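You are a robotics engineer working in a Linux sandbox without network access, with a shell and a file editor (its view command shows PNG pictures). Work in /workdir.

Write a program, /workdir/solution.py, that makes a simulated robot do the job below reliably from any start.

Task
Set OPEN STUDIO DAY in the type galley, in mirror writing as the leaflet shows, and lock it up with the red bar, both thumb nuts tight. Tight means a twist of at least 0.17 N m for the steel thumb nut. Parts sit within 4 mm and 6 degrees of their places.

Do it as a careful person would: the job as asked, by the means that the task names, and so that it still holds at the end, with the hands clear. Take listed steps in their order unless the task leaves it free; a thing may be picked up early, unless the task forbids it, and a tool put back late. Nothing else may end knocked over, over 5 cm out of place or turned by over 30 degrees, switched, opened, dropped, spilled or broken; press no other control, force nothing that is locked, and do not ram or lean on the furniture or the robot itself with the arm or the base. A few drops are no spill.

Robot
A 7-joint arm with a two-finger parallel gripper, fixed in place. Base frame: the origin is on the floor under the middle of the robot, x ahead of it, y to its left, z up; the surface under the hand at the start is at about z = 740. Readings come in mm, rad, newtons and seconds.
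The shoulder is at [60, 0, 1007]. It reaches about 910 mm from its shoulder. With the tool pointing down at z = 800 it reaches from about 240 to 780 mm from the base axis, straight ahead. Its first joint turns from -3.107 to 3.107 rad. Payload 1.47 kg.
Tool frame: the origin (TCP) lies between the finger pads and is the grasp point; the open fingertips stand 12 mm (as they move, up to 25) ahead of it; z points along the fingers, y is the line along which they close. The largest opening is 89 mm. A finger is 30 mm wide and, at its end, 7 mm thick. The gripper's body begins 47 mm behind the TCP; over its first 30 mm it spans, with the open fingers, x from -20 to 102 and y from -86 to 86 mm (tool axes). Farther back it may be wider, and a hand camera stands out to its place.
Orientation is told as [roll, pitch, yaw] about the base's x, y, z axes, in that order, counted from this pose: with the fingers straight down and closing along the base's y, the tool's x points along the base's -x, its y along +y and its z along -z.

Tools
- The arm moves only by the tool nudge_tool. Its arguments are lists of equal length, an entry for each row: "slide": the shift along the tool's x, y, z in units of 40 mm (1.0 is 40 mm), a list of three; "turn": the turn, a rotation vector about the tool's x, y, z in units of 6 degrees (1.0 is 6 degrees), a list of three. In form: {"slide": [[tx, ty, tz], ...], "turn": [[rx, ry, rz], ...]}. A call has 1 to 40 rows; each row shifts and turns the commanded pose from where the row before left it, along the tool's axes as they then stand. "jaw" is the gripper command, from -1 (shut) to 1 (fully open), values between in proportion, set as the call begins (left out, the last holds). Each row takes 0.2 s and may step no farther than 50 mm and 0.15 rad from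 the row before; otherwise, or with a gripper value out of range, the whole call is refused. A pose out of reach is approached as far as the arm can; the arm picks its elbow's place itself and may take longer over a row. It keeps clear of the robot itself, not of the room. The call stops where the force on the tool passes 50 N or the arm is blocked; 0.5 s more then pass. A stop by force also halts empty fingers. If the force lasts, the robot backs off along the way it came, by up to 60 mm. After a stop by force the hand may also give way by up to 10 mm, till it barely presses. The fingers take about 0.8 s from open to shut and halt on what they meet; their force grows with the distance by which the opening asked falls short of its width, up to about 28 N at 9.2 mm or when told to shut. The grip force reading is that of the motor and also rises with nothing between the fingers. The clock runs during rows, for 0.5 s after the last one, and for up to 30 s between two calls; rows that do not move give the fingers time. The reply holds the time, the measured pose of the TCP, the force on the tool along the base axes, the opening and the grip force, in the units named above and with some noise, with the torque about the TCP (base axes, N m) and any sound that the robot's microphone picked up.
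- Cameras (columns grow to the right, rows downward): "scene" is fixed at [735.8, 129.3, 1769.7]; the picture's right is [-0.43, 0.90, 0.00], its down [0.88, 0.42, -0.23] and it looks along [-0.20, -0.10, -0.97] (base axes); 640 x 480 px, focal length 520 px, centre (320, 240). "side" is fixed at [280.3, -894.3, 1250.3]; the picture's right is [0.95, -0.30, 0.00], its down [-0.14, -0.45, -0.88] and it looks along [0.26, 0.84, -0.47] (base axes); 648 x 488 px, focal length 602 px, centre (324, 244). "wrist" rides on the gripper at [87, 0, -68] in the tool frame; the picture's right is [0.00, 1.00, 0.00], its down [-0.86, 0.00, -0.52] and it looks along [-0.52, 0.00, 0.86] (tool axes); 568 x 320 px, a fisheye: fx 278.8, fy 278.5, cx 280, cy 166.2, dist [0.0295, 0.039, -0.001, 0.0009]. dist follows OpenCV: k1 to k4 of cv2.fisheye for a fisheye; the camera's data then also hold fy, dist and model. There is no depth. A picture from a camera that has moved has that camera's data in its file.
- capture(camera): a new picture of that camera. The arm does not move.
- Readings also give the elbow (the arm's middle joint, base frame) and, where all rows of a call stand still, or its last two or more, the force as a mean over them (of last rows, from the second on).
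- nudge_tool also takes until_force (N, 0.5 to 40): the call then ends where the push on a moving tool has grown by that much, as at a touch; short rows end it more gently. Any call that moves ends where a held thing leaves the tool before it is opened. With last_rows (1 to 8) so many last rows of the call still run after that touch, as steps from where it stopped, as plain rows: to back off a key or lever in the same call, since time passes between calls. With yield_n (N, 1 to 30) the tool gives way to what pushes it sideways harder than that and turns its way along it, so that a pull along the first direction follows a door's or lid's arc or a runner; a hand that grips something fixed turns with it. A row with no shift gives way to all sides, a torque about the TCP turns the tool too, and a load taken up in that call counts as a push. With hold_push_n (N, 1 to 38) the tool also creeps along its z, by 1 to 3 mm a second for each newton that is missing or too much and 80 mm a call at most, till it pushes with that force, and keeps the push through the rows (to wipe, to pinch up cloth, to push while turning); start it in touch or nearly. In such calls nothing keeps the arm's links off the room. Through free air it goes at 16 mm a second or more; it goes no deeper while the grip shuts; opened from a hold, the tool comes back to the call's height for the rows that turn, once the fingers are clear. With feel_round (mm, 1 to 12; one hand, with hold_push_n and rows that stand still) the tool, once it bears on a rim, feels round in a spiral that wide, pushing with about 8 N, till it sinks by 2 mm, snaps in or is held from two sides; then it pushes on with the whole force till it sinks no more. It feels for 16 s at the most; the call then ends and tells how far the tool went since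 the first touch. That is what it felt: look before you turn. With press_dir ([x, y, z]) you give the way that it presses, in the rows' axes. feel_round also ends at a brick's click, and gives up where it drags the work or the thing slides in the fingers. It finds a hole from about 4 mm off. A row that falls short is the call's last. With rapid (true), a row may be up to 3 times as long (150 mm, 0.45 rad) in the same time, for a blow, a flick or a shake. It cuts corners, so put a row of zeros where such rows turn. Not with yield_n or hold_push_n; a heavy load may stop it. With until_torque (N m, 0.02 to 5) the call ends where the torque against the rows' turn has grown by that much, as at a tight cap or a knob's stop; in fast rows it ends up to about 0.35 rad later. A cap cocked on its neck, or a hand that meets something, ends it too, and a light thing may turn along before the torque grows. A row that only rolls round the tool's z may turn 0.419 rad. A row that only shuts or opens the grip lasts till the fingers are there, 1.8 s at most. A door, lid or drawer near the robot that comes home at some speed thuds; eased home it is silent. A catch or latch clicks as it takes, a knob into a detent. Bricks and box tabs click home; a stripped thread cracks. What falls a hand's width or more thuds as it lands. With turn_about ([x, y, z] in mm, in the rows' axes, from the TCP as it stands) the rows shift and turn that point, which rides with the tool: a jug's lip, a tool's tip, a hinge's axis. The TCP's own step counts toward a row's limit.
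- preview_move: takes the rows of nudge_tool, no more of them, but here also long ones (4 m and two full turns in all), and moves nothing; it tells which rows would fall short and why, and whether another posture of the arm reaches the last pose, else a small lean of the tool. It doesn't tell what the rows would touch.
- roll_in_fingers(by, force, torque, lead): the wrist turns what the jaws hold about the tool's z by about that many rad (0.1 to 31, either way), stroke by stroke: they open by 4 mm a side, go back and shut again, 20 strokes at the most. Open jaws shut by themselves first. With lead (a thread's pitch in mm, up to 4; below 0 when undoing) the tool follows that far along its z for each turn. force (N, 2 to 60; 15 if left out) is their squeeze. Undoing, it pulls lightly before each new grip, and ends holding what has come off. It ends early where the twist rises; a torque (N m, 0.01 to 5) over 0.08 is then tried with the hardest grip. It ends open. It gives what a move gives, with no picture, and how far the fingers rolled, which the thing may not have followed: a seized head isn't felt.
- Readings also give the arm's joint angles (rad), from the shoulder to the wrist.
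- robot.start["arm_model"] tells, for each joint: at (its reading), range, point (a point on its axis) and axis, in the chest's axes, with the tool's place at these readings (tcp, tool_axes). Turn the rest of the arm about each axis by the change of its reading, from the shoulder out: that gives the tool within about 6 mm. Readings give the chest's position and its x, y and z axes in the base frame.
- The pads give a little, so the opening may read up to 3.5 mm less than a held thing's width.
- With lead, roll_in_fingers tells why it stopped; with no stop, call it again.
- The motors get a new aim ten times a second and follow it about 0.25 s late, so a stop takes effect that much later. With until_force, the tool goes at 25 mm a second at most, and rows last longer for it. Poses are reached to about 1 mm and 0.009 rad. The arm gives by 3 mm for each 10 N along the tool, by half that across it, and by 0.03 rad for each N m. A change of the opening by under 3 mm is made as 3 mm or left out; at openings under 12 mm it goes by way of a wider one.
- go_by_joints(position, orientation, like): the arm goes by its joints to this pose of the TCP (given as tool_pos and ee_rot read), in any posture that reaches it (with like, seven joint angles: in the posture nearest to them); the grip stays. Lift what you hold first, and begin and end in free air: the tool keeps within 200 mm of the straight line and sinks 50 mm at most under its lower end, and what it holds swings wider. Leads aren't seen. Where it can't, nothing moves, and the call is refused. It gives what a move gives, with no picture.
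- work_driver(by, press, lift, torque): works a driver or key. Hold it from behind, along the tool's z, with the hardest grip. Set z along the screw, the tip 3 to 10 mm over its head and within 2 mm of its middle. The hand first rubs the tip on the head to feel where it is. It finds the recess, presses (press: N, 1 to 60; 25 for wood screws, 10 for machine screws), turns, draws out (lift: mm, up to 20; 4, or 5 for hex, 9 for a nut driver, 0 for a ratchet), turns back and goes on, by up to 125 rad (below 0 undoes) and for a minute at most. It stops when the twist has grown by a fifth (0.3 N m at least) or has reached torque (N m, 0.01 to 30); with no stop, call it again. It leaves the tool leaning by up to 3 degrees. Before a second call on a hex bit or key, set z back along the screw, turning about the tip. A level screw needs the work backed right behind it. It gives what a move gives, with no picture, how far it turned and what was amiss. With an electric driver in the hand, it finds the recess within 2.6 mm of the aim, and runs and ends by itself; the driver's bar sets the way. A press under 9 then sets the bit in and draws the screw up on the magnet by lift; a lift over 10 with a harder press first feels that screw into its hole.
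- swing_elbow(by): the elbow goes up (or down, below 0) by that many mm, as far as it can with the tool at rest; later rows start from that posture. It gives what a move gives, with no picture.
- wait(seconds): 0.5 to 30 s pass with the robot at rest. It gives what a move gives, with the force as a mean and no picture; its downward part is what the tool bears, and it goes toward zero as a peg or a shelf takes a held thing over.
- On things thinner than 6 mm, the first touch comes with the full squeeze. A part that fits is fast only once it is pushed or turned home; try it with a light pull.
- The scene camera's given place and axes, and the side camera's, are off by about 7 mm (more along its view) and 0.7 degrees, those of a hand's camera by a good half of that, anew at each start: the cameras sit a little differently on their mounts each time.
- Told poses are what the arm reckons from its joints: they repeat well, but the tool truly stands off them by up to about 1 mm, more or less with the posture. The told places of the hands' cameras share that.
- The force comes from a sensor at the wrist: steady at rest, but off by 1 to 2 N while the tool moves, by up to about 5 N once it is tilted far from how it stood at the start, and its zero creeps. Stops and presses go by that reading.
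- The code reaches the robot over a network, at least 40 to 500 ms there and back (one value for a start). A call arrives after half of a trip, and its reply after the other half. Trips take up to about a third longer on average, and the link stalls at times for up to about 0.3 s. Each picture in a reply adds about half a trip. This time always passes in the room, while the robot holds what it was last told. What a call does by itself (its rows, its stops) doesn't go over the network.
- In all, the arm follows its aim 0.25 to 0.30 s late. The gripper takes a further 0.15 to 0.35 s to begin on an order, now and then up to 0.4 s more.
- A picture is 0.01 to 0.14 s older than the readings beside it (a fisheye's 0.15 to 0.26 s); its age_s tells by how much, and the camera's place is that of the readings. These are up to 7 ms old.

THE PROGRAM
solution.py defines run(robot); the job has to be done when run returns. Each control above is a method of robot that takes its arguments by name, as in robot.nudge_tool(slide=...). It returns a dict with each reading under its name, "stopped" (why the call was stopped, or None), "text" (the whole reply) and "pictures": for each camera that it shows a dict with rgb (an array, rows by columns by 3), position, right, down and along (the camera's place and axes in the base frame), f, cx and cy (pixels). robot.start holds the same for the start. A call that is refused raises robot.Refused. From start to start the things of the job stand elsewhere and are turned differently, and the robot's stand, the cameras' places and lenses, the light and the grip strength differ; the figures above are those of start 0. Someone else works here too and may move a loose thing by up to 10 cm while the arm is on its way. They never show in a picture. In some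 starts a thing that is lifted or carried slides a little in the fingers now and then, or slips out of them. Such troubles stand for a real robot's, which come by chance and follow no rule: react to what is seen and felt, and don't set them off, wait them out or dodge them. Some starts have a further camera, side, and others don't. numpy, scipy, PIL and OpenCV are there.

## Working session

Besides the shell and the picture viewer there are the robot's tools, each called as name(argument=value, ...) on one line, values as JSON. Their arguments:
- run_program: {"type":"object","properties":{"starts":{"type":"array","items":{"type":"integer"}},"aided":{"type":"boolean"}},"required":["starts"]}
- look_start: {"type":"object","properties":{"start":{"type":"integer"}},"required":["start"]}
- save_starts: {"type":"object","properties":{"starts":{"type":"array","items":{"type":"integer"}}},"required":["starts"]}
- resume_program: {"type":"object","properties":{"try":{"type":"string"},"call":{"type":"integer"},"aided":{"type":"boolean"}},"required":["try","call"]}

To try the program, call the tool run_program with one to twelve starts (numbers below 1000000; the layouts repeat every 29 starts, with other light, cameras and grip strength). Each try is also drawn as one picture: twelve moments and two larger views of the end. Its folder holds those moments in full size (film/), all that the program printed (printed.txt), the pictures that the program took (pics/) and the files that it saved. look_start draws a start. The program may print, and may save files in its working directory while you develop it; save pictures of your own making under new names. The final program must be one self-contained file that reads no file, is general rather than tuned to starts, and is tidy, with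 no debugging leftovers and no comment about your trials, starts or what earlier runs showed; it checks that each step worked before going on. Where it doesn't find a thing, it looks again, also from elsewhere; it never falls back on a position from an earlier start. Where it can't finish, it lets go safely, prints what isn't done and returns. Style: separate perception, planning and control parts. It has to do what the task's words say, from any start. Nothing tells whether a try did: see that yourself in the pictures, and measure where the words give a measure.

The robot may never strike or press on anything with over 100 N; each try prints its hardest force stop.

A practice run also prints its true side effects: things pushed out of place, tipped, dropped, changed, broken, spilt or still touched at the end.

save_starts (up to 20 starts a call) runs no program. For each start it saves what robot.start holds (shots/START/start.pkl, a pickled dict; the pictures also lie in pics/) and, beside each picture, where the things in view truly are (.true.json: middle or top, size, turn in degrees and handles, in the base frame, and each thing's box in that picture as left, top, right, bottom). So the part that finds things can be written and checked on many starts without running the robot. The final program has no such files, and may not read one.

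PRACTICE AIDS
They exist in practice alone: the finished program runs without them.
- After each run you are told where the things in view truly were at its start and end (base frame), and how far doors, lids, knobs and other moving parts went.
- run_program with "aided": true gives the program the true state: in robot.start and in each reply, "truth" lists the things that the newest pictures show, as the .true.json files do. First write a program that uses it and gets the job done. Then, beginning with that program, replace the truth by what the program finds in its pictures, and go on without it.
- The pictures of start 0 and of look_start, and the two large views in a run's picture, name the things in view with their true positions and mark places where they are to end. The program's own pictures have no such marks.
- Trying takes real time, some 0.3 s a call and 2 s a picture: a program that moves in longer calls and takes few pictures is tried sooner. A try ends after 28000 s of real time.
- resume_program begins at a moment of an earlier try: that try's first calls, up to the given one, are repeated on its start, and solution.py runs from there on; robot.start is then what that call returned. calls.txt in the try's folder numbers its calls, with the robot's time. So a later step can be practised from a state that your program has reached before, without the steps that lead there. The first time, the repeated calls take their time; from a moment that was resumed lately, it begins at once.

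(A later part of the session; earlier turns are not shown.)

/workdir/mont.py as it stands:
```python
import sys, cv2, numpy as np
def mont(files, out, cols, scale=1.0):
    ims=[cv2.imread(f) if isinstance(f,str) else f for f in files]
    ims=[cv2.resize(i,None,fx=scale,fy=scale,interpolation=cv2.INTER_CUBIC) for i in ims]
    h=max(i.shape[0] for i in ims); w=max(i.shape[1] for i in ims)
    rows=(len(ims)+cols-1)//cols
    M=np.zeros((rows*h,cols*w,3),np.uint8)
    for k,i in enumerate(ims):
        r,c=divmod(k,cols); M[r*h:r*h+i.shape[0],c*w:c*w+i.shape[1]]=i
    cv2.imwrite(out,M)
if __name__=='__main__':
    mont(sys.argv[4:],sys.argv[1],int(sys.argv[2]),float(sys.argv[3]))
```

View /workdir/v/a.png

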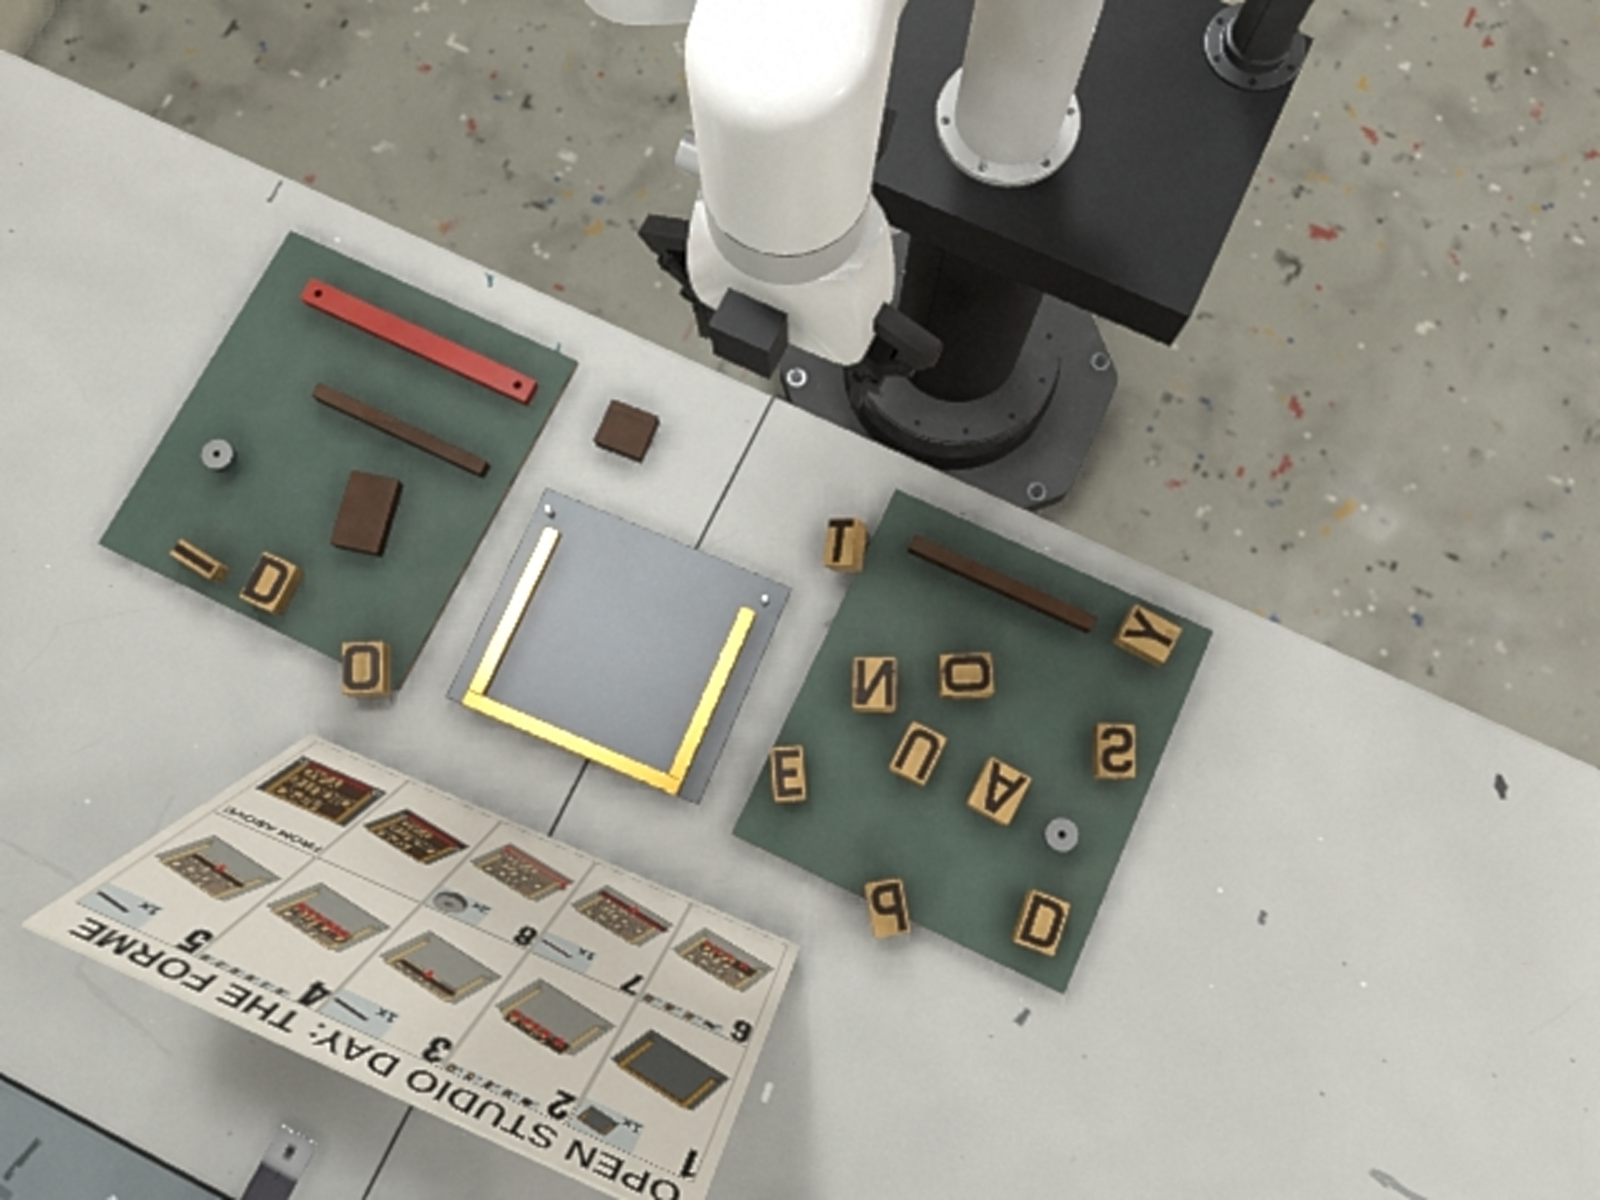

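View /workdir/v/b.png

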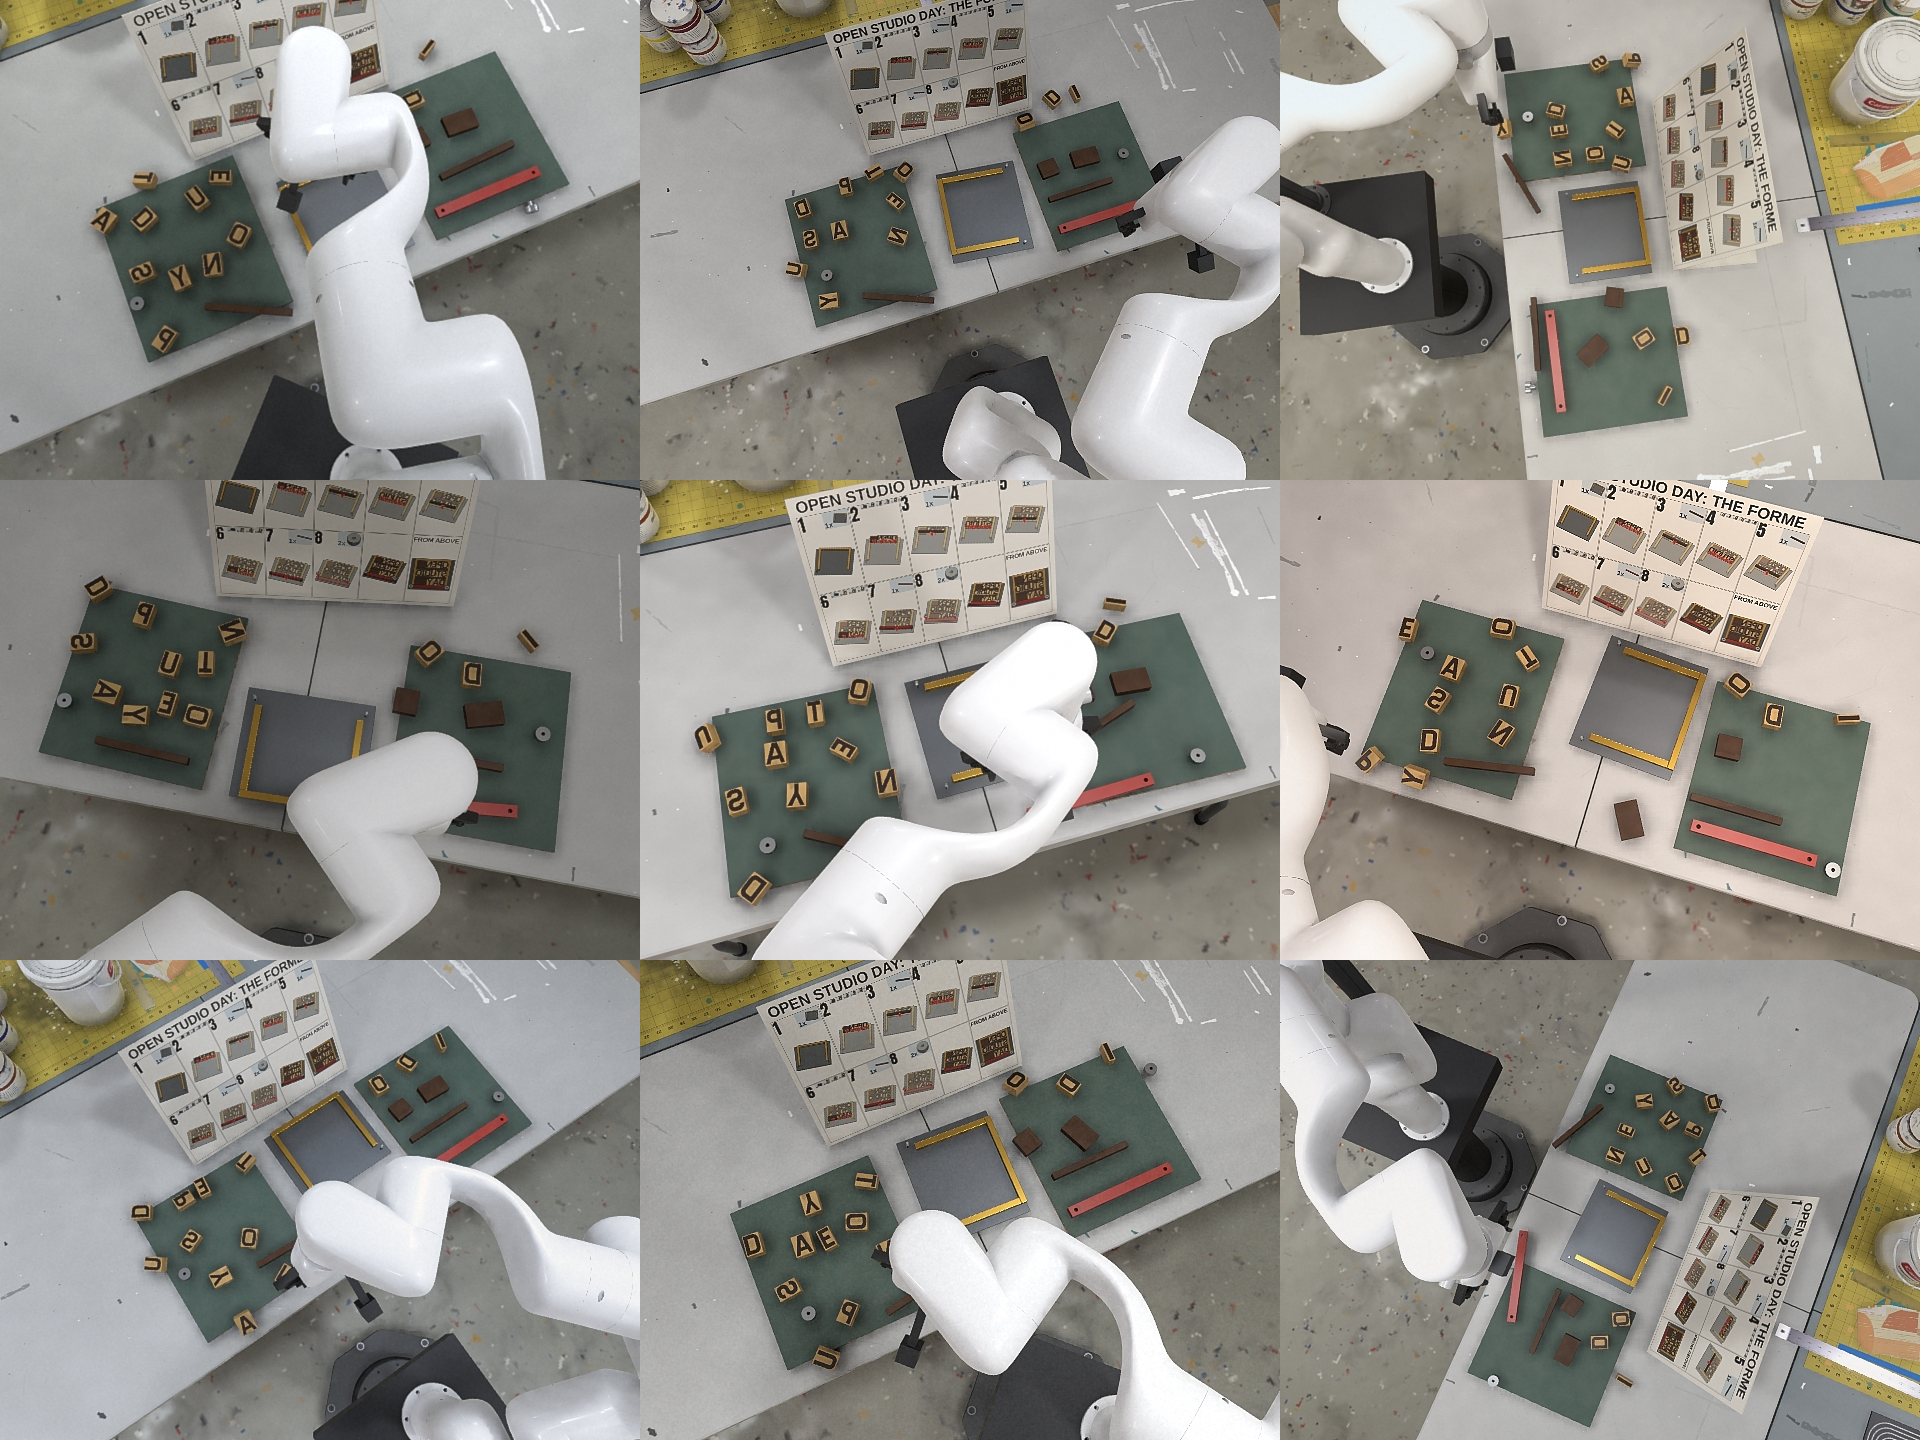

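View /workdir/v/c.png

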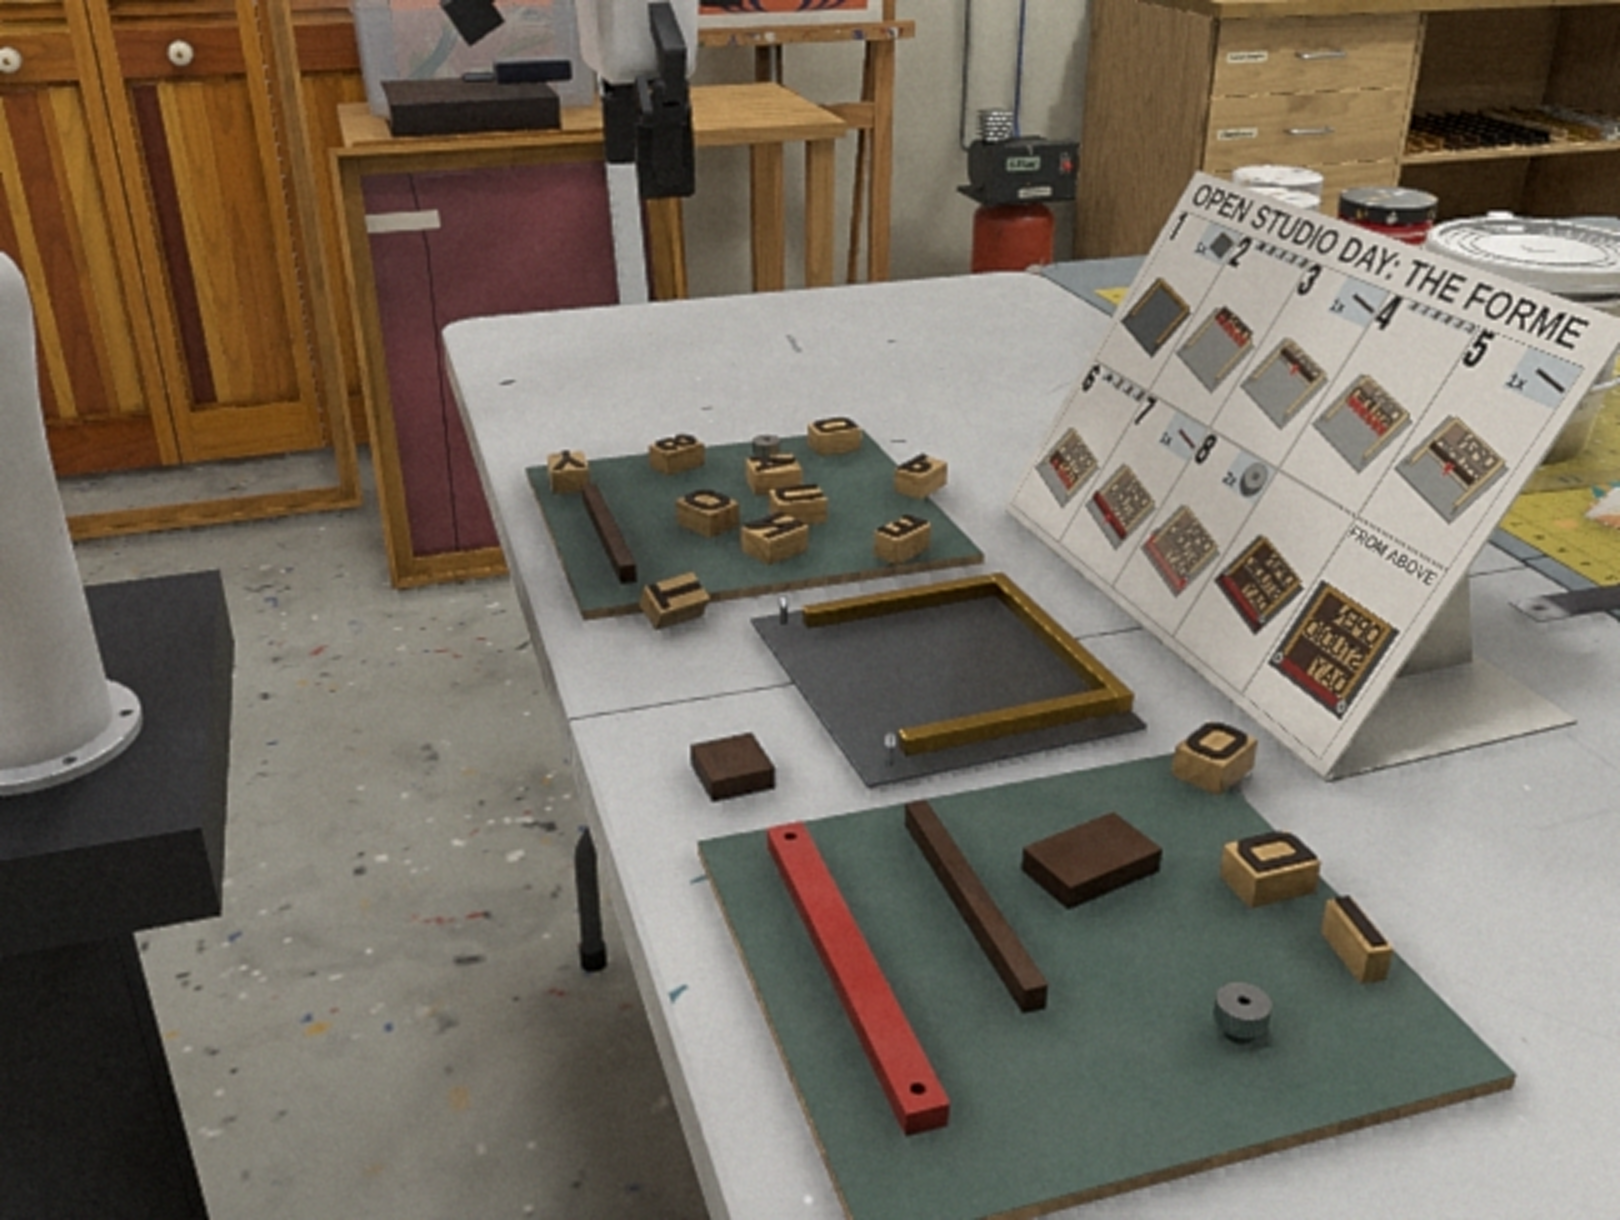

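```bash
cd /workdir; python3 mont.py v/b.png 3 1 shots/{11,12,13,14,15,16,17,18,19}/pics/000_scene.png
python3 - <<'E'
import json,glob,pickle
for s in range(20):
    seen={}
    for c in ['scene','wrist','side']:
        try: d=json.load(open(f'shots/{s}/pics/000_{c}.true.json'))
        except: continue
        for t in d['things']:
            seen[(t['name'],tuple(t.get('centre',[])))]=t
    st=pickle.load(open(f'shots/{s}/start.pkl','rb'))
    print('---',s,st['tool_pos'],st['ee_rot'],st['chest position'],st['joint angles'])
    if s<3:
        for k in sorted(seen): 
            t=seen[k]; print('  ',{a:b for a,b in t.items() if a!='box'})
    else:
        for k in sorted(seen):
            t=seen[k]
            if t.get('tilt') or 'letter' not in t['name'] and 'reglet' not in t['name'] and 'quad' not in t['name']: print('  ',t['name'],t['centre'],t['size'],t['yaw'],t['tilt'],t['foot_top_z'])
E
```

```text
--- 0 [460.1, -16.5, 1072.3] [0.0, 0.001, 0.002] [0.1, -0.0, 1007.0] [1.403, -0.73, -1.014, 1.972, -0.602, 1.604, -2.637]
   {'name': 'narrow spacing quad', 'centre': [463.0, -169.0, 748.0], 'size': [42.0, 40.0, 16.0], 'yaw': -86.0, 'tilt': 0, 'foot_top_z': [740.0, 756.0]}
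   {'name': 'type galley', 'centre': [624.0, -93.0, 753.0], 'size': [220.0, 189.0, 26.0], 'yaw': -87.0, 'tilt': 0, 'foot_top_z': [740.0, 766.0]}
   {'name': 'wood letter a sort', 'centre': [604.0, 227.0, 761.0], 'size': [34.0, 40.0, 23.0], 'yaw': -93.0, 'tilt': 0, 'foot_top_z': [749.0, 772.0]}
   {'name': 'wood letter d sort', 'centre': [680.0, 295.0, 761.0], 'size': [30.0, 40.0, 23.0], 'yaw': -86.0, 'tilt': 0, 'foot_top_z': [749.0, 772.0]}
   {'name': 'wood letter d sort', 'centre': [703.0, -363.0, 761.0], 'size': [30.0, 40.0, 23.0], 'yaw': -88.0, 'tilt': 0, 'foot_top_z': [749.0, 772.0]}
   {'name': 'wood letter e sort', 'centre': [662.0, 75.0, 761.0], 'size': [24.0, 40.0, 23.0], 'yaw': -60.0, 'tilt': 0, 'foot_top_z': [749.0, 772.0]}
   {'name': 'wood letter i sort', 'centre': [712.0, -425.0, 761.0], 'size': [14.0, 40.0, 23.0], 'yaw': -6.0, 'tilt': 0, 'foot_top_z': [749.0, 772.0]}
   {'name': 'wood letter n sort', 'centre': [570.0, 106.0, 761.0], 'size': [33.0, 40.0, 23.0], 'yaw': -66.0, 'tilt': 0, 'foot_top_z': [749.0, 772.0]}
   {'name': 'wood letter o sort', 'centre': [532.0, 168.0, 761.0], 'size': [32.0, 40.0, 23.0], 'yaw': -152.0, 'tilt': 0, 'foot_top_z': [749.0, 772.0]}
   {'name': 'wood letter o sort', 'centre': [731.0, -261.0, 761.0], 'size': [32.0, 40.0, 23.0], 'yaw': -61.0, 'tilt': 0, 'foot_top_z': [749.0, 772.0]}
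   {'name': 'wood letter p sort', 'centre': [720.0, 186.0, 761.0], 'size': [27.0, 40.0, 23.0], 'yaw': 125.0, 'tilt': 0, 'foot_top_z': [749.0, 772.0]}
   {'name': 'wood letter s sort', 'centre': [537.0, 296.0, 761.0], 'size': [28.0, 40.0, 23.0], 'yaw': 113.0, 'tilt': 0, 'foot_top_z': [749.0, 772.0]}
   {'name': 'wood letter t sort', 'centre': [475.0, 36.0, 756.0], 'size': [26.0, 40.0, 23.0], 'yaw': 108.0, 'tilt': 27, 'foot_top_z': [740.0, 772.0]}
   {'name': 'wood letter u sort', 'centre': [604.0, 159.0, 761.0], 'size': [29.0, 40.0, 23.0], 'yaw': -92.0, 'tilt': 0, 'foot_top_z': [749.0, 772.0]}
   {'name': 'wood reglet', 'centre': [451.0, 163.0, 757.0], 'size': [158.0, 13.0, 16.0], 'yaw': -90.0, 'tilt': 0, 'foot_top_z': [749.0, 765.0]}
   {'name': 'wood reglet', 'centre': [545.0, -335.0, 757.0], 'size': [158.0, 13.0, 16.0], 'yaw': -90.0, 'tilt': 0, 'foot_top_z': [749.0, 765.0]}
--- 1 [408.6, -14.1, 1089.1] [-0.002, -0.002, 0.002] [0.1, 0.1, 1007.0] [-1.349, -0.831, 0.827, 2.068, 0.578, 1.688, 2.499]
   {'name': 'narrow spacing quad', 'centre': [569.0, -334.0, 757.0], 'size': [42.0, 40.0, 16.0], 'yaw': -86.0, 'tilt': 0, 'foot_top_z': [749.0, 765.0]}
   {'name': 'type galley', 'centre': [484.0, -160.0, 753.0], 'size': [220.0, 189.0, 26.0], 'yaw': 2.0, 'tilt': 0, 'foot_top_z': [740.0, 766.0]}
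   {'name': 'wood letter a sort', 'centre': [537.0, 208.0, 761.0], 'size': [34.0, 40.0, 23.0], 'yaw': 87.0, 'tilt': 0, 'foot_top_z': [749.0, 772.0]}
   {'name': 'wood letter d sort', 'centre': [621.0, -405.0, 761.0], 'size': [30.0, 40.0, 23.0], 'yaw': 180.0, 'tilt': 0, 'foot_top_z': [749.0, 772.0]}
   {'name': 'wood letter d sort', 'centre': [638.0, 275.0, 761.0], 'size': [30.0, 40.0, 23.0], 'yaw': 89.0, 'tilt': 0, 'foot_top_z': [749.0, 772.0]}
   {'name': 'wood letter e sort', 'centre': [505.0, 45.0, 761.0], 'size': [24.0, 40.0, 23.0], 'yaw': 18.0, 'tilt': 0, 'foot_top_z': [749.0, 772.0]}
   {'name': 'wood letter i sort', 'centre': [658.0, -514.0, 761.0], 'size': [14.0, 40.0, 23.0], 'yaw': 75.0, 'tilt': 0, 'foot_top_z': [749.0, 772.0]}
   {'name': 'wood letter n sort', 'centre': [682.0, 115.0, 759.0], 'size': [33.0, 40.0, 23.0], 'yaw': -117.0, 'tilt': 18, 'foot_top_z': [740.0, 778.0]}
   {'name': 'wood letter o sort', 'centre': [558.0, 57.0, 761.0], 'size': [32.0, 40.0, 23.0], 'yaw': -89.0, 'tilt': 0, 'foot_top_z': [749.0, 772.0]}
   {'name': 'wood letter o sort', 'centre': [696.0, -311.0, 758.0], 'size': [32.0, 40.0, 23.0], 'yaw': 126.0, 'tilt': 17, 'foot_top_z': [740.0, 777.0]}
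   {'name': 'wood letter p sort', 'centre': [479.0, 256.0, 761.0], 'size': [27.0, 40.0, 23.0], 'yaw': -1.0, 'tilt': 0, 'foot_top_z': [749.0, 772.0]}
   {'name': 'wood letter s sort', 'centre': [553.0, 261.0, 761.0], 'size': [28.0, 40.0, 23.0], 'yaw': -93.0, 'tilt': 0, 'foot_top_z': [749.0, 772.0]}
   {'name': 'wood letter t sort', 'centre': [571.0, 134.0, 761.0], 'size': [26.0, 40.0, 23.0], 'yaw': -147.0, 'tilt': 0, 'foot_top_z': [749.0, 772.0]}
   {'name': 'wood letter u sort', 'centre': [416.0, 6.0, 757.0], 'size': [29.0, 40.0, 23.0], 'yaw': -93.0, 'tilt': 31, 'foot_top_z': [740.0, 775.0]}
   {'name': 'wood reglet', 'centre': [386.0, 114.0, 757.0], 'size': [158.0, 13.0, 16.0], 'yaw': -51.0, 'tilt': 0, 'foot_top_z': [749.0, 765.0]}
   {'name': 'wood reglet', 'centre': [479.0, -367.0, 757.0], 'size': [158.0, 13.0, 16.0], 'yaw': 87.0, 'tilt': 0, 'foot_top_z': [749.0, 765.0]}
--- 2 [470.2, 253.6, 1004.5] [0.002, 0.0, -0.003] [-0.0, 0.1, 1006.9] [0.466, 0.019, 0.087, 1.911, 0.002, 1.211, -2.585]
   {'name': 'narrow spacing quad', 'centre': [672.0, 132.0, 757.0], 'size': [42.0, 40.0, 16.0], 'yaw': -42.0, 'tilt': 0, 'foot_top_z': [749.0, 765.0]}
   {'name': 'type galley', 'centre': [488.0, 209.0, 753.0], 'size': [220.0, 189.0, 26.0], 'yaw': 46.0, 'tilt': 0, 'foot_top_z': [740.0, 766.0]}
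   {'name': 'wood letter a sort', 'centre': [303.0, 617.0, 761.0], 'size': [34.0, 40.0, 23.0], 'yaw': -101.0, 'tilt': 0, 'foot_top_z': [749.0, 772.0]}
   {'name': 'wood letter d sort', 'centre': [333.0, 548.0, 761.0], 'size': [30.0, 40.0, 23.0], 'yaw': 68.0, 'tilt': 0, 'foot_top_z': [749.0, 772.0]}
   {'name': 'wood letter d sort', 'centre': [745.0, 168.0, 761.0], 'size': [30.0, 40.0, 23.0], 'yaw': 48.0, 'tilt': 0, 'foot_top_z': [749.0, 772.0]}
   {'name': 'wood letter e sort', 'centre': [462.0, 450.0, 761.0], 'size': [24.0, 40.0, 23.0], 'yaw': 22.0, 'tilt': 0, 'foot_top_z': [749.0, 772.0]}
   {'name': 'wood letter i sort', 'centre': [869.0, 178.0, 752.0], 'size': [14.0, 40.0, 23.0], 'yaw': -104.0, 'tilt': 0, 'foot_top_z': [740.0, 763.0]}
   {'name': 'wood letter n sort', 'centre': [302.0, 394.0, 761.0], 'size': [33.0, 40.0, 23.0], 'yaw': 121.0, 'tilt': 0, 'foot_top_z': [749.0, 772.0]}
   {'name': 'wood letter o sort', 'centre': [371.0, 372.0, 761.0], 'size': [32.0, 40.0, 23.0], 'yaw': 87.0, 'tilt': 0, 'foot_top_z': [749.0, 772.0]}
   {'name': 'wood letter o sort', 'centre': [695.0, 207.0, 761.0], 'size': [32.0, 40.0, 23.0], 'yaw': -39.0, 'tilt': 0, 'foot_top_z': [749.0, 772.0]}
   {'name': 'wood letter p sort', 'centre': [148.0, 417.0, 761.0], 'size': [27.0, 40.0, 23.0], 'yaw': -101.0, 'tilt': 0, 'foot_top_z': [749.0, 772.0]}
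   {'name': 'wood letter s sort', 'centre': [240.0, 506.0, 761.0], 'size': [28.0, 40.0, 23.0], 'yaw': 45.0, 'tilt': 0, 'foot_top_z': [749.0, 772.0]}
   {'name': 'wood letter t sort', 'centre': [404.0, 584.0, 757.0], 'size': [26.0, 40.0, 23.0], 'yaw': -167.0, 'tilt': 17, 'foot_top_z': [740.0, 774.0]}
   {'name': 'wood letter u sort', 'centre': [407.0, 474.0, 761.0], 'size': [29.0, 40.0, 23.0], 'yaw': -29.0, 'tilt': 0, 'foot_top_z': [749.0, 772.0]}
   {'name': 'wood reglet', 'centre': [252.0, 301.0, 757.0], 'size': [158.0, 13.0, 16.0], 'yaw': -72.0, 'tilt': 0, 'foot_top_z': [749.0, 765.0]}
   {'name': 'wood reglet', 'centre': [675.0, 11.0, 757.0], 'size': [158.0, 13.0, 16.0], 'yaw': -42.0, 'tilt': 0, 'foot_top_z': [749.0, 765.0]}
--- 3 [332.0, -309.5, 1075.5] [0.0, 0.0, 0.0] [0.0, -0.1, 1007.0] [-0.831, -0.227, -0.016, 1.969, -0.003, 1.4, 2.297]
   type galley [519.0, -102.0, 753.0] [220.0, 189.0, 26.0] -6.0 0 [740.0, 766.0]
   wood letter o sort [663.0, 49.0, 759.0] [32.0, 40.0, 23.0] 34.0 20 [740.0, 779.0]
   wood letter o sort [700.0, -266.0, 756.0] [32.0, 40.0, 23.0] 5.0 20 [740.0, 772.0]
   wood letter u sort [512.0, 343.0, 759.0] [29.0, 40.0, 23.0] -28.0 19 [740.0, 777.0]
--- 4 [396.2, 197.5, 1085.6] [0.0, 0.0, 0.0] [-0.0, 0.0, 1007.0] [0.976, -0.323, -0.37, 2.004, -0.115, 1.442, -2.503]
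   type galley [564.0, 10.0, 753.0] [220.0, 189.0, 26.0] -90.0 0 [740.0, 766.0]
   wood letter p sort [691.0, 424.0, 759.0] [27.0, 40.0, 23.0] -86.0 25 [740.0, 779.0]
   wood reglet [390.0, 147.0, 756.0] [158.0, 13.0, 16.0] -67.0 6 [740.0, 772.0]
--- 5 [458.1, -68.6, 1035.1] [0.0, 0.0, 0.002] [0.0, 0.3, 1006.8] [-1.672, -0.82, 1.072, 2.056, 0.696, 1.562, 2.358]
   type galley [566.0, 65.0, 753.0] [220.0, 189.0, 26.0] 92.0 0 [740.0, 766.0]
--- 6 [451.0, -104.6, 994.2] [0.0, 0.0, 0.002] [-0.1, -0.2, 1007.0] [-1.782, -0.876, 1.134, 2.145, 0.773, 1.496, 2.225]
   type galley [610.0, -89.0, 753.0] [220.0, 189.0, 26.0] -179.0 0 [740.0, 766.0]
   wood letter o sort [742.0, -287.0, 758.0] [32.0, 40.0, 23.0] 145.0 17 [740.0, 776.0]
   wood letter u sort [700.0, 349.0, 758.0] [29.0, 40.0, 23.0] 105.0 24 [740.0, 776.0]
--- 7 [408.4, 344.1, 1032.3] [0.0, 0.0, 0.0] [-0.0, -0.1, 1007.0] [0.752, 0.037, 0.028, 1.812, -0.002, 1.295, -2.361]
   type galley [651.0, -62.0, 753.0] [220.0, 189.0, 26.0] 176.0 0 [740.0, 766.0]
   wood letter p sort [420.0, 362.0, 759.0] [27.0, 40.0, 23.0] 60.0 22 [740.0, 779.0]
--- 8 [393.6, 32.7, 1059.8] [-0.002, -0.004, 0.002] [-0.1, 0.0, 1007.1] [1.381, -0.908, -0.819, 2.189, -0.62, 1.649, -2.402]
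   type galley [643.0, -148.0, 753.0] [220.0, 189.0, 26.0] -89.0 0 [740.0, 766.0]
   wood letter a sort [417.0, 207.0, 758.0] [34.0, 40.0, 23.0] -94.0 21 [740.0, 776.0]
   wood letter u sort [623.0, 299.0, 759.0] [29.0, 40.0, 23.0] -38.0 19 [740.0, 777.0]
--- 9 [167.3, 357.0, 1034.7] [0.0, -0.002, 0.0] [-0.1, 0.0, 1007.0] [1.295, -0.36, -0.012, 2.204, -0.005, 1.297, -1.857]
   type galley [398.0, 409.0, 753.0] [220.0, 189.0, 26.0] -138.0 0 [740.0, 766.0]
   wood letter o sort [612.0, 376.0, 757.0] [32.0, 40.0, 23.0] -108.0 16 [740.0, 775.0]
   wood letter u sort [1.0, 515.0, 758.0] [29.0, 40.0, 23.0] -3.0 17 [740.0, 777.0]
--- 10 [431.9, -219.8, 1074.8] [0.0, -0.002, 0.002] [0.1, 0.1, 1007.1] [-0.801, -0.166, 0.243, 1.904, 0.04, 1.396, 2.573]
   type galley [616.0, -87.0, 753.0] [220.0, 189.0, 26.0] -93.0 0 [740.0, 766.0]
--- 11 [388.7, -47.4, 1083.8] [0.0, 0.0, 0.0] [-0.0, 0.2, 1007.0] [-1.424, -0.883, 0.785, 2.124, 0.585, 1.702, 2.37]
   type galley [568.0, -62.0, 753.0] [220.0, 189.0, 26.0] -176.0 0 [740.0, 766.0]
   wood letter u sort [570.0, 396.0, 757.0] [29.0, 40.0, 23.0] 87.0 29 [740.0, 774.0]
--- 12 [368.2, -338.6, 1015.8] [-0.001, -0.002, 0.0] [0.1, 0.0, 1007.0] [-0.805, -0.068, -0.026, 1.977, -0.002, 1.23, 2.311]
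   type galley [552.0, -43.0, 753.0] [220.0, 189.0, 26.0] -91.0 0 [740.0, 766.0]
   wood letter n sort [373.0, 161.0, 758.0] [33.0, 40.0, 23.0] 55.0 15 [740.0, 776.0]
   wood letter s sort [372.0, 330.0, 759.0] [28.0, 40.0, 23.0] 128.0 21 [740.0, 779.0]
--- 13 [459.0, -62.3, 980.2] [0.0, 0.0, 0.0] [0.2, -0.0, 1006.9] [-1.691, -0.916, 1.155, 2.175, 0.817, 1.489, 2.307]
   type galley [515.0, -90.0, 753.0] [220.0, 189.0, 26.0] -90.0 0 [740.0, 766.0]
   wood letter o sort [639.0, -271.0, 758.0] [32.0, 40.0, 23.0] 93.0 21 [740.0, 776.0]
--- 14 [470.0, 201.3, 979.1] [0.0, 0.0, 0.0] [0.1, 0.0, 1006.9] [0.45, -0.049, 0.005, 2.061, 0.0, 1.129, -2.686]
   type galley [515.0, -40.0, 753.0] [220.0, 189.0, 26.0] -90.0 0 [740.0, 766.0]
   wood letter d sort [652.0, -305.0, 756.0] [30.0, 40.0, 23.0] -178.0 19 [740.0, 772.0]
   wood letter o sort [338.0, 94.0, 758.0] [32.0, 40.0, 23.0] -116.0 17 [740.0, 775.0]
--- 15 [425.3, 97.5, 1066.7] [0.002, 0.002, 0.002] [-0.0, -0.1, 1006.9] [1.534, -0.696, -0.911, 2.063, -0.529, 1.555, -2.379]
   type galley [591.0, 13.0, 753.0] [220.0, 189.0, 26.0] -90.0 0 [740.0, 766.0]
   wood letter i sort [749.0, -369.0, 757.0] [14.0, 40.0, 23.0] 59.0 17 [740.0, 774.0]
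   wood letter n sort [423.0, 146.0, 758.0] [33.0, 40.0, 23.0] -11.0 21 [740.0, 776.0]
--- 16 [403.3, 289.1, 1083.8] [0.0, 0.0, 0.001] [-0.0, 0.1, 1006.9] [0.7, -0.101, -0.002, 1.819, 0.0, 1.424, -2.443]
   type galley [626.0, -105.0, 753.0] [220.0, 189.0, 26.0] -90.0 0 [740.0, 766.0]
   wood letter d sort [735.0, 284.0, 758.0] [30.0, 40.0, 23.0] -135.0 16 [740.0, 776.0]
   wood letter i sort [751.0, -472.0, 747.0] [14.0, 40.0, 23.0] -73.0 90 [740.0, 754.0]
--- 17 [365.8, 140.6, 1026.3] [0.0, -0.002, 0.003] [0.0, -0.1, 1007.3] [1.11, -0.583, -0.536, 2.32, -0.293, 1.347, -2.428]
   type galley [509.0, -131.0, 753.0] [220.0, 189.0, 26.0] -6.0 0 [740.0, 766.0]
   wood letter o sort [446.0, 297.0, 757.0] [32.0, 40.0, 23.0] 94.0 25 [740.0, 774.0]
--- 18 [415.0, 247.5, 1031.7] [0.0, 0.0, 0.0] [-0.0, -0.0, 1007.1] [0.651, -0.157, -0.038, 2.025, -0.007, 1.274, -2.527]
   type galley [615.0, -90.0, 753.0] [220.0, 189.0, 26.0] -90.0 0 [740.0, 766.0]
   wood letter e sort [600.0, 349.0, 757.0] [24.0, 40.0, 23.0] -10.0 17 [740.0, 775.0]
   wood letter u sort [413.0, 247.0, 758.0] [29.0, 40.0, 23.0] -136.0 16 [740.0, 776.0]
--- 19 [330.5, -334.5, 994.2] [0.0, 0.0, 0.002] [-0.2, 0.1, 1007.1] [-0.857, -0.148, -0.033, 2.122, -0.005, 1.166, 2.253]
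   type galley [517.0, -45.0, 753.0] [220.0, 189.0, 26.0] -88.0 0 [740.0, 766.0]
   wood letter u sort [500.0, 394.0, 756.0] [29.0, 40.0, 23.0] 90.0 23 [740.0, 772.0]
   wood reglet [361.0, 88.0, 746.0] [158.0, 13.0, 16.0] 3.0 90 [740.0, 753.0]
```

View /workdir/v/b.png

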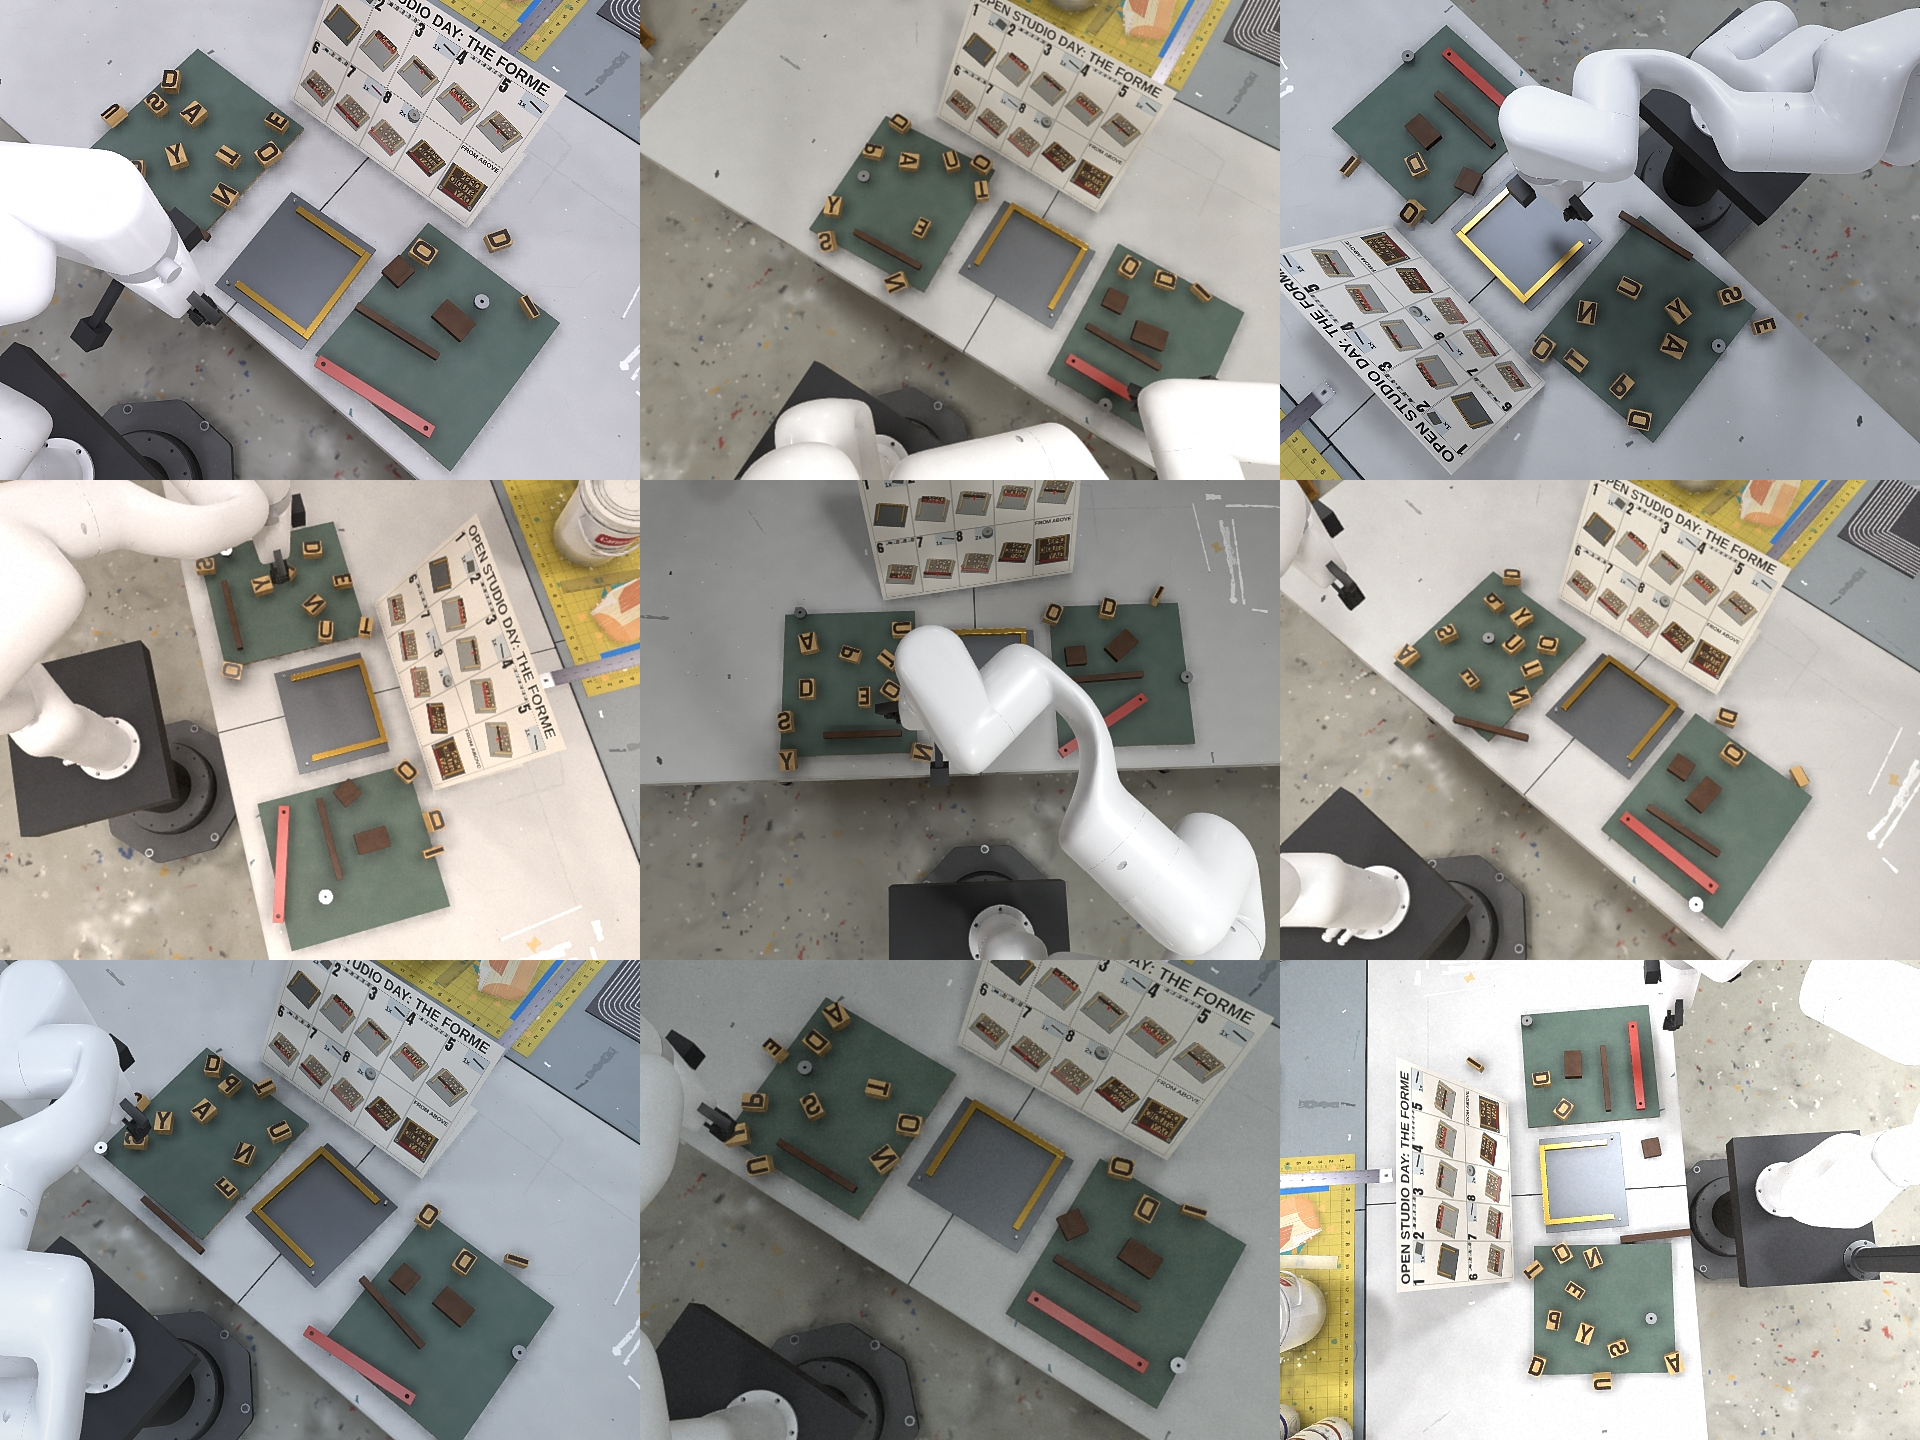

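save_starts(starts=[20,21,22,23,24,25,26,27,28,29,30,31])

```text
shots/20: start.pkl, pics/000_scene.true.json, pics/000_wrist.true.json, pics/000_side.true.json
shots/21: start.pkl, pics/000_scene.true.json, pics/000_wrist.true.json, pics/000_side.true.json
shots/22: start.pkl, pics/000_scene.true.json, pics/000_wrist.true.json, pics/000_side.true.json
shots/23: start.pkl, pics/000_scene.true.json, pics/000_wrist.true.json, pics/000_side.true.json
shots/24: start.pkl, pics/000_scene.true.json, pics/000_wrist.true.json, pics/000_side.true.json
shots/25: start.pkl, pics/000_scene.true.json, pics/000_wrist.true.json, pics/000_side.true.json
shots/26: start.pkl, pics/000_scene.true.json, pics/000_wrist.true.json, pics/000_side.true.json
shots/27: start.pkl, pics/000_scene.true.json, pics/000_wrist.true.json, pics/000_side.true.json
shots/28: start.pkl, pics/000_scene.true.json, pics/000_wrist.true.json, pics/000_side.true.json
shots/29: start.pkl, pics/000_scene.true.json, pics/000_wrist.true.json, pics/000_side.true.json
shots/30: start.pkl, pics/000_scene.true.json, pics/000_wrist.true.json, pics/000_side.true.json
shots/31: start.pkl, pics/000_scene.true.json, pics/000_wrist.true.json, pics/000_side.true.json
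```

```bash
cd /workdir; cat > solution.py <<'E'
import numpy as np, time, pickle
from scipy.spatial.transform import Rotation as Rot
R0=np.diag([-1.,1,-1])
def ori(rpy): return Rot.from_euler('xyz',rpy).as_matrix()@R0
def rpy(R): return Rot.from_matrix(R@R0.T).as_euler('xyz')
def run(robot):
    print([a for a in dir(robot) if not a.startswith('_')])
    print(robot.start.keys())
    print(robot.start.get('truth'))
    def go(p,r):
        t=time.time()
        try:
            o=robot.go_by_joints(position=list(p),orientation=list(r))
        except robot.Refused as e:
            print('refused',e); return
        print(o['text'], list(o.keys()), list(o['pictures'].keys()), time.time()-t)
    def cap(c):
        t=time.time()
        o=robot.capture(camera=c); print('cap',time.time()-t, o['clock'], o.get('truth') and len(str(o['truth'])))
    t=time.time()
    o=robot.nudge_tool(slide=[[0,0,-0.2]],turn=[[0,0,0]])
    print(o['text'], list(o.keys()), list(o['pictures'].keys()), time.time()-t)
    o=robot.preview_move(slide=[[-20,0,0]],turn=[[0,0,0]]); print(o)
    for y in (60,-30,-120,-210):
        go([720,y,930],[0,-0.35,0]); cap('wrist')
        go([720,y,850],[0,-0.35,0]); cap('wrist')
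    go([560,-93,900],[0,0,0]); cap('wrist')
    go([630,-93,850],[0,0,0]); cap('wrist')
    go([560,-93,900],[0,0.54,0]); cap('wrist')
    go([520,-93,830],[0,0.54,0]); cap('wrist')
    go([560,160,900],[0,0.54,0]); cap('wrist')
    go([580,200,830],[0,0.0,0]); cap('wrist')
    go([560,-350,900],[0,0.54,0]); cap('wrist')
    go([600,-400,830],[0,0.0,0]); cap('wrist')
    cap('scene')
E
```

```text
(no output)
```

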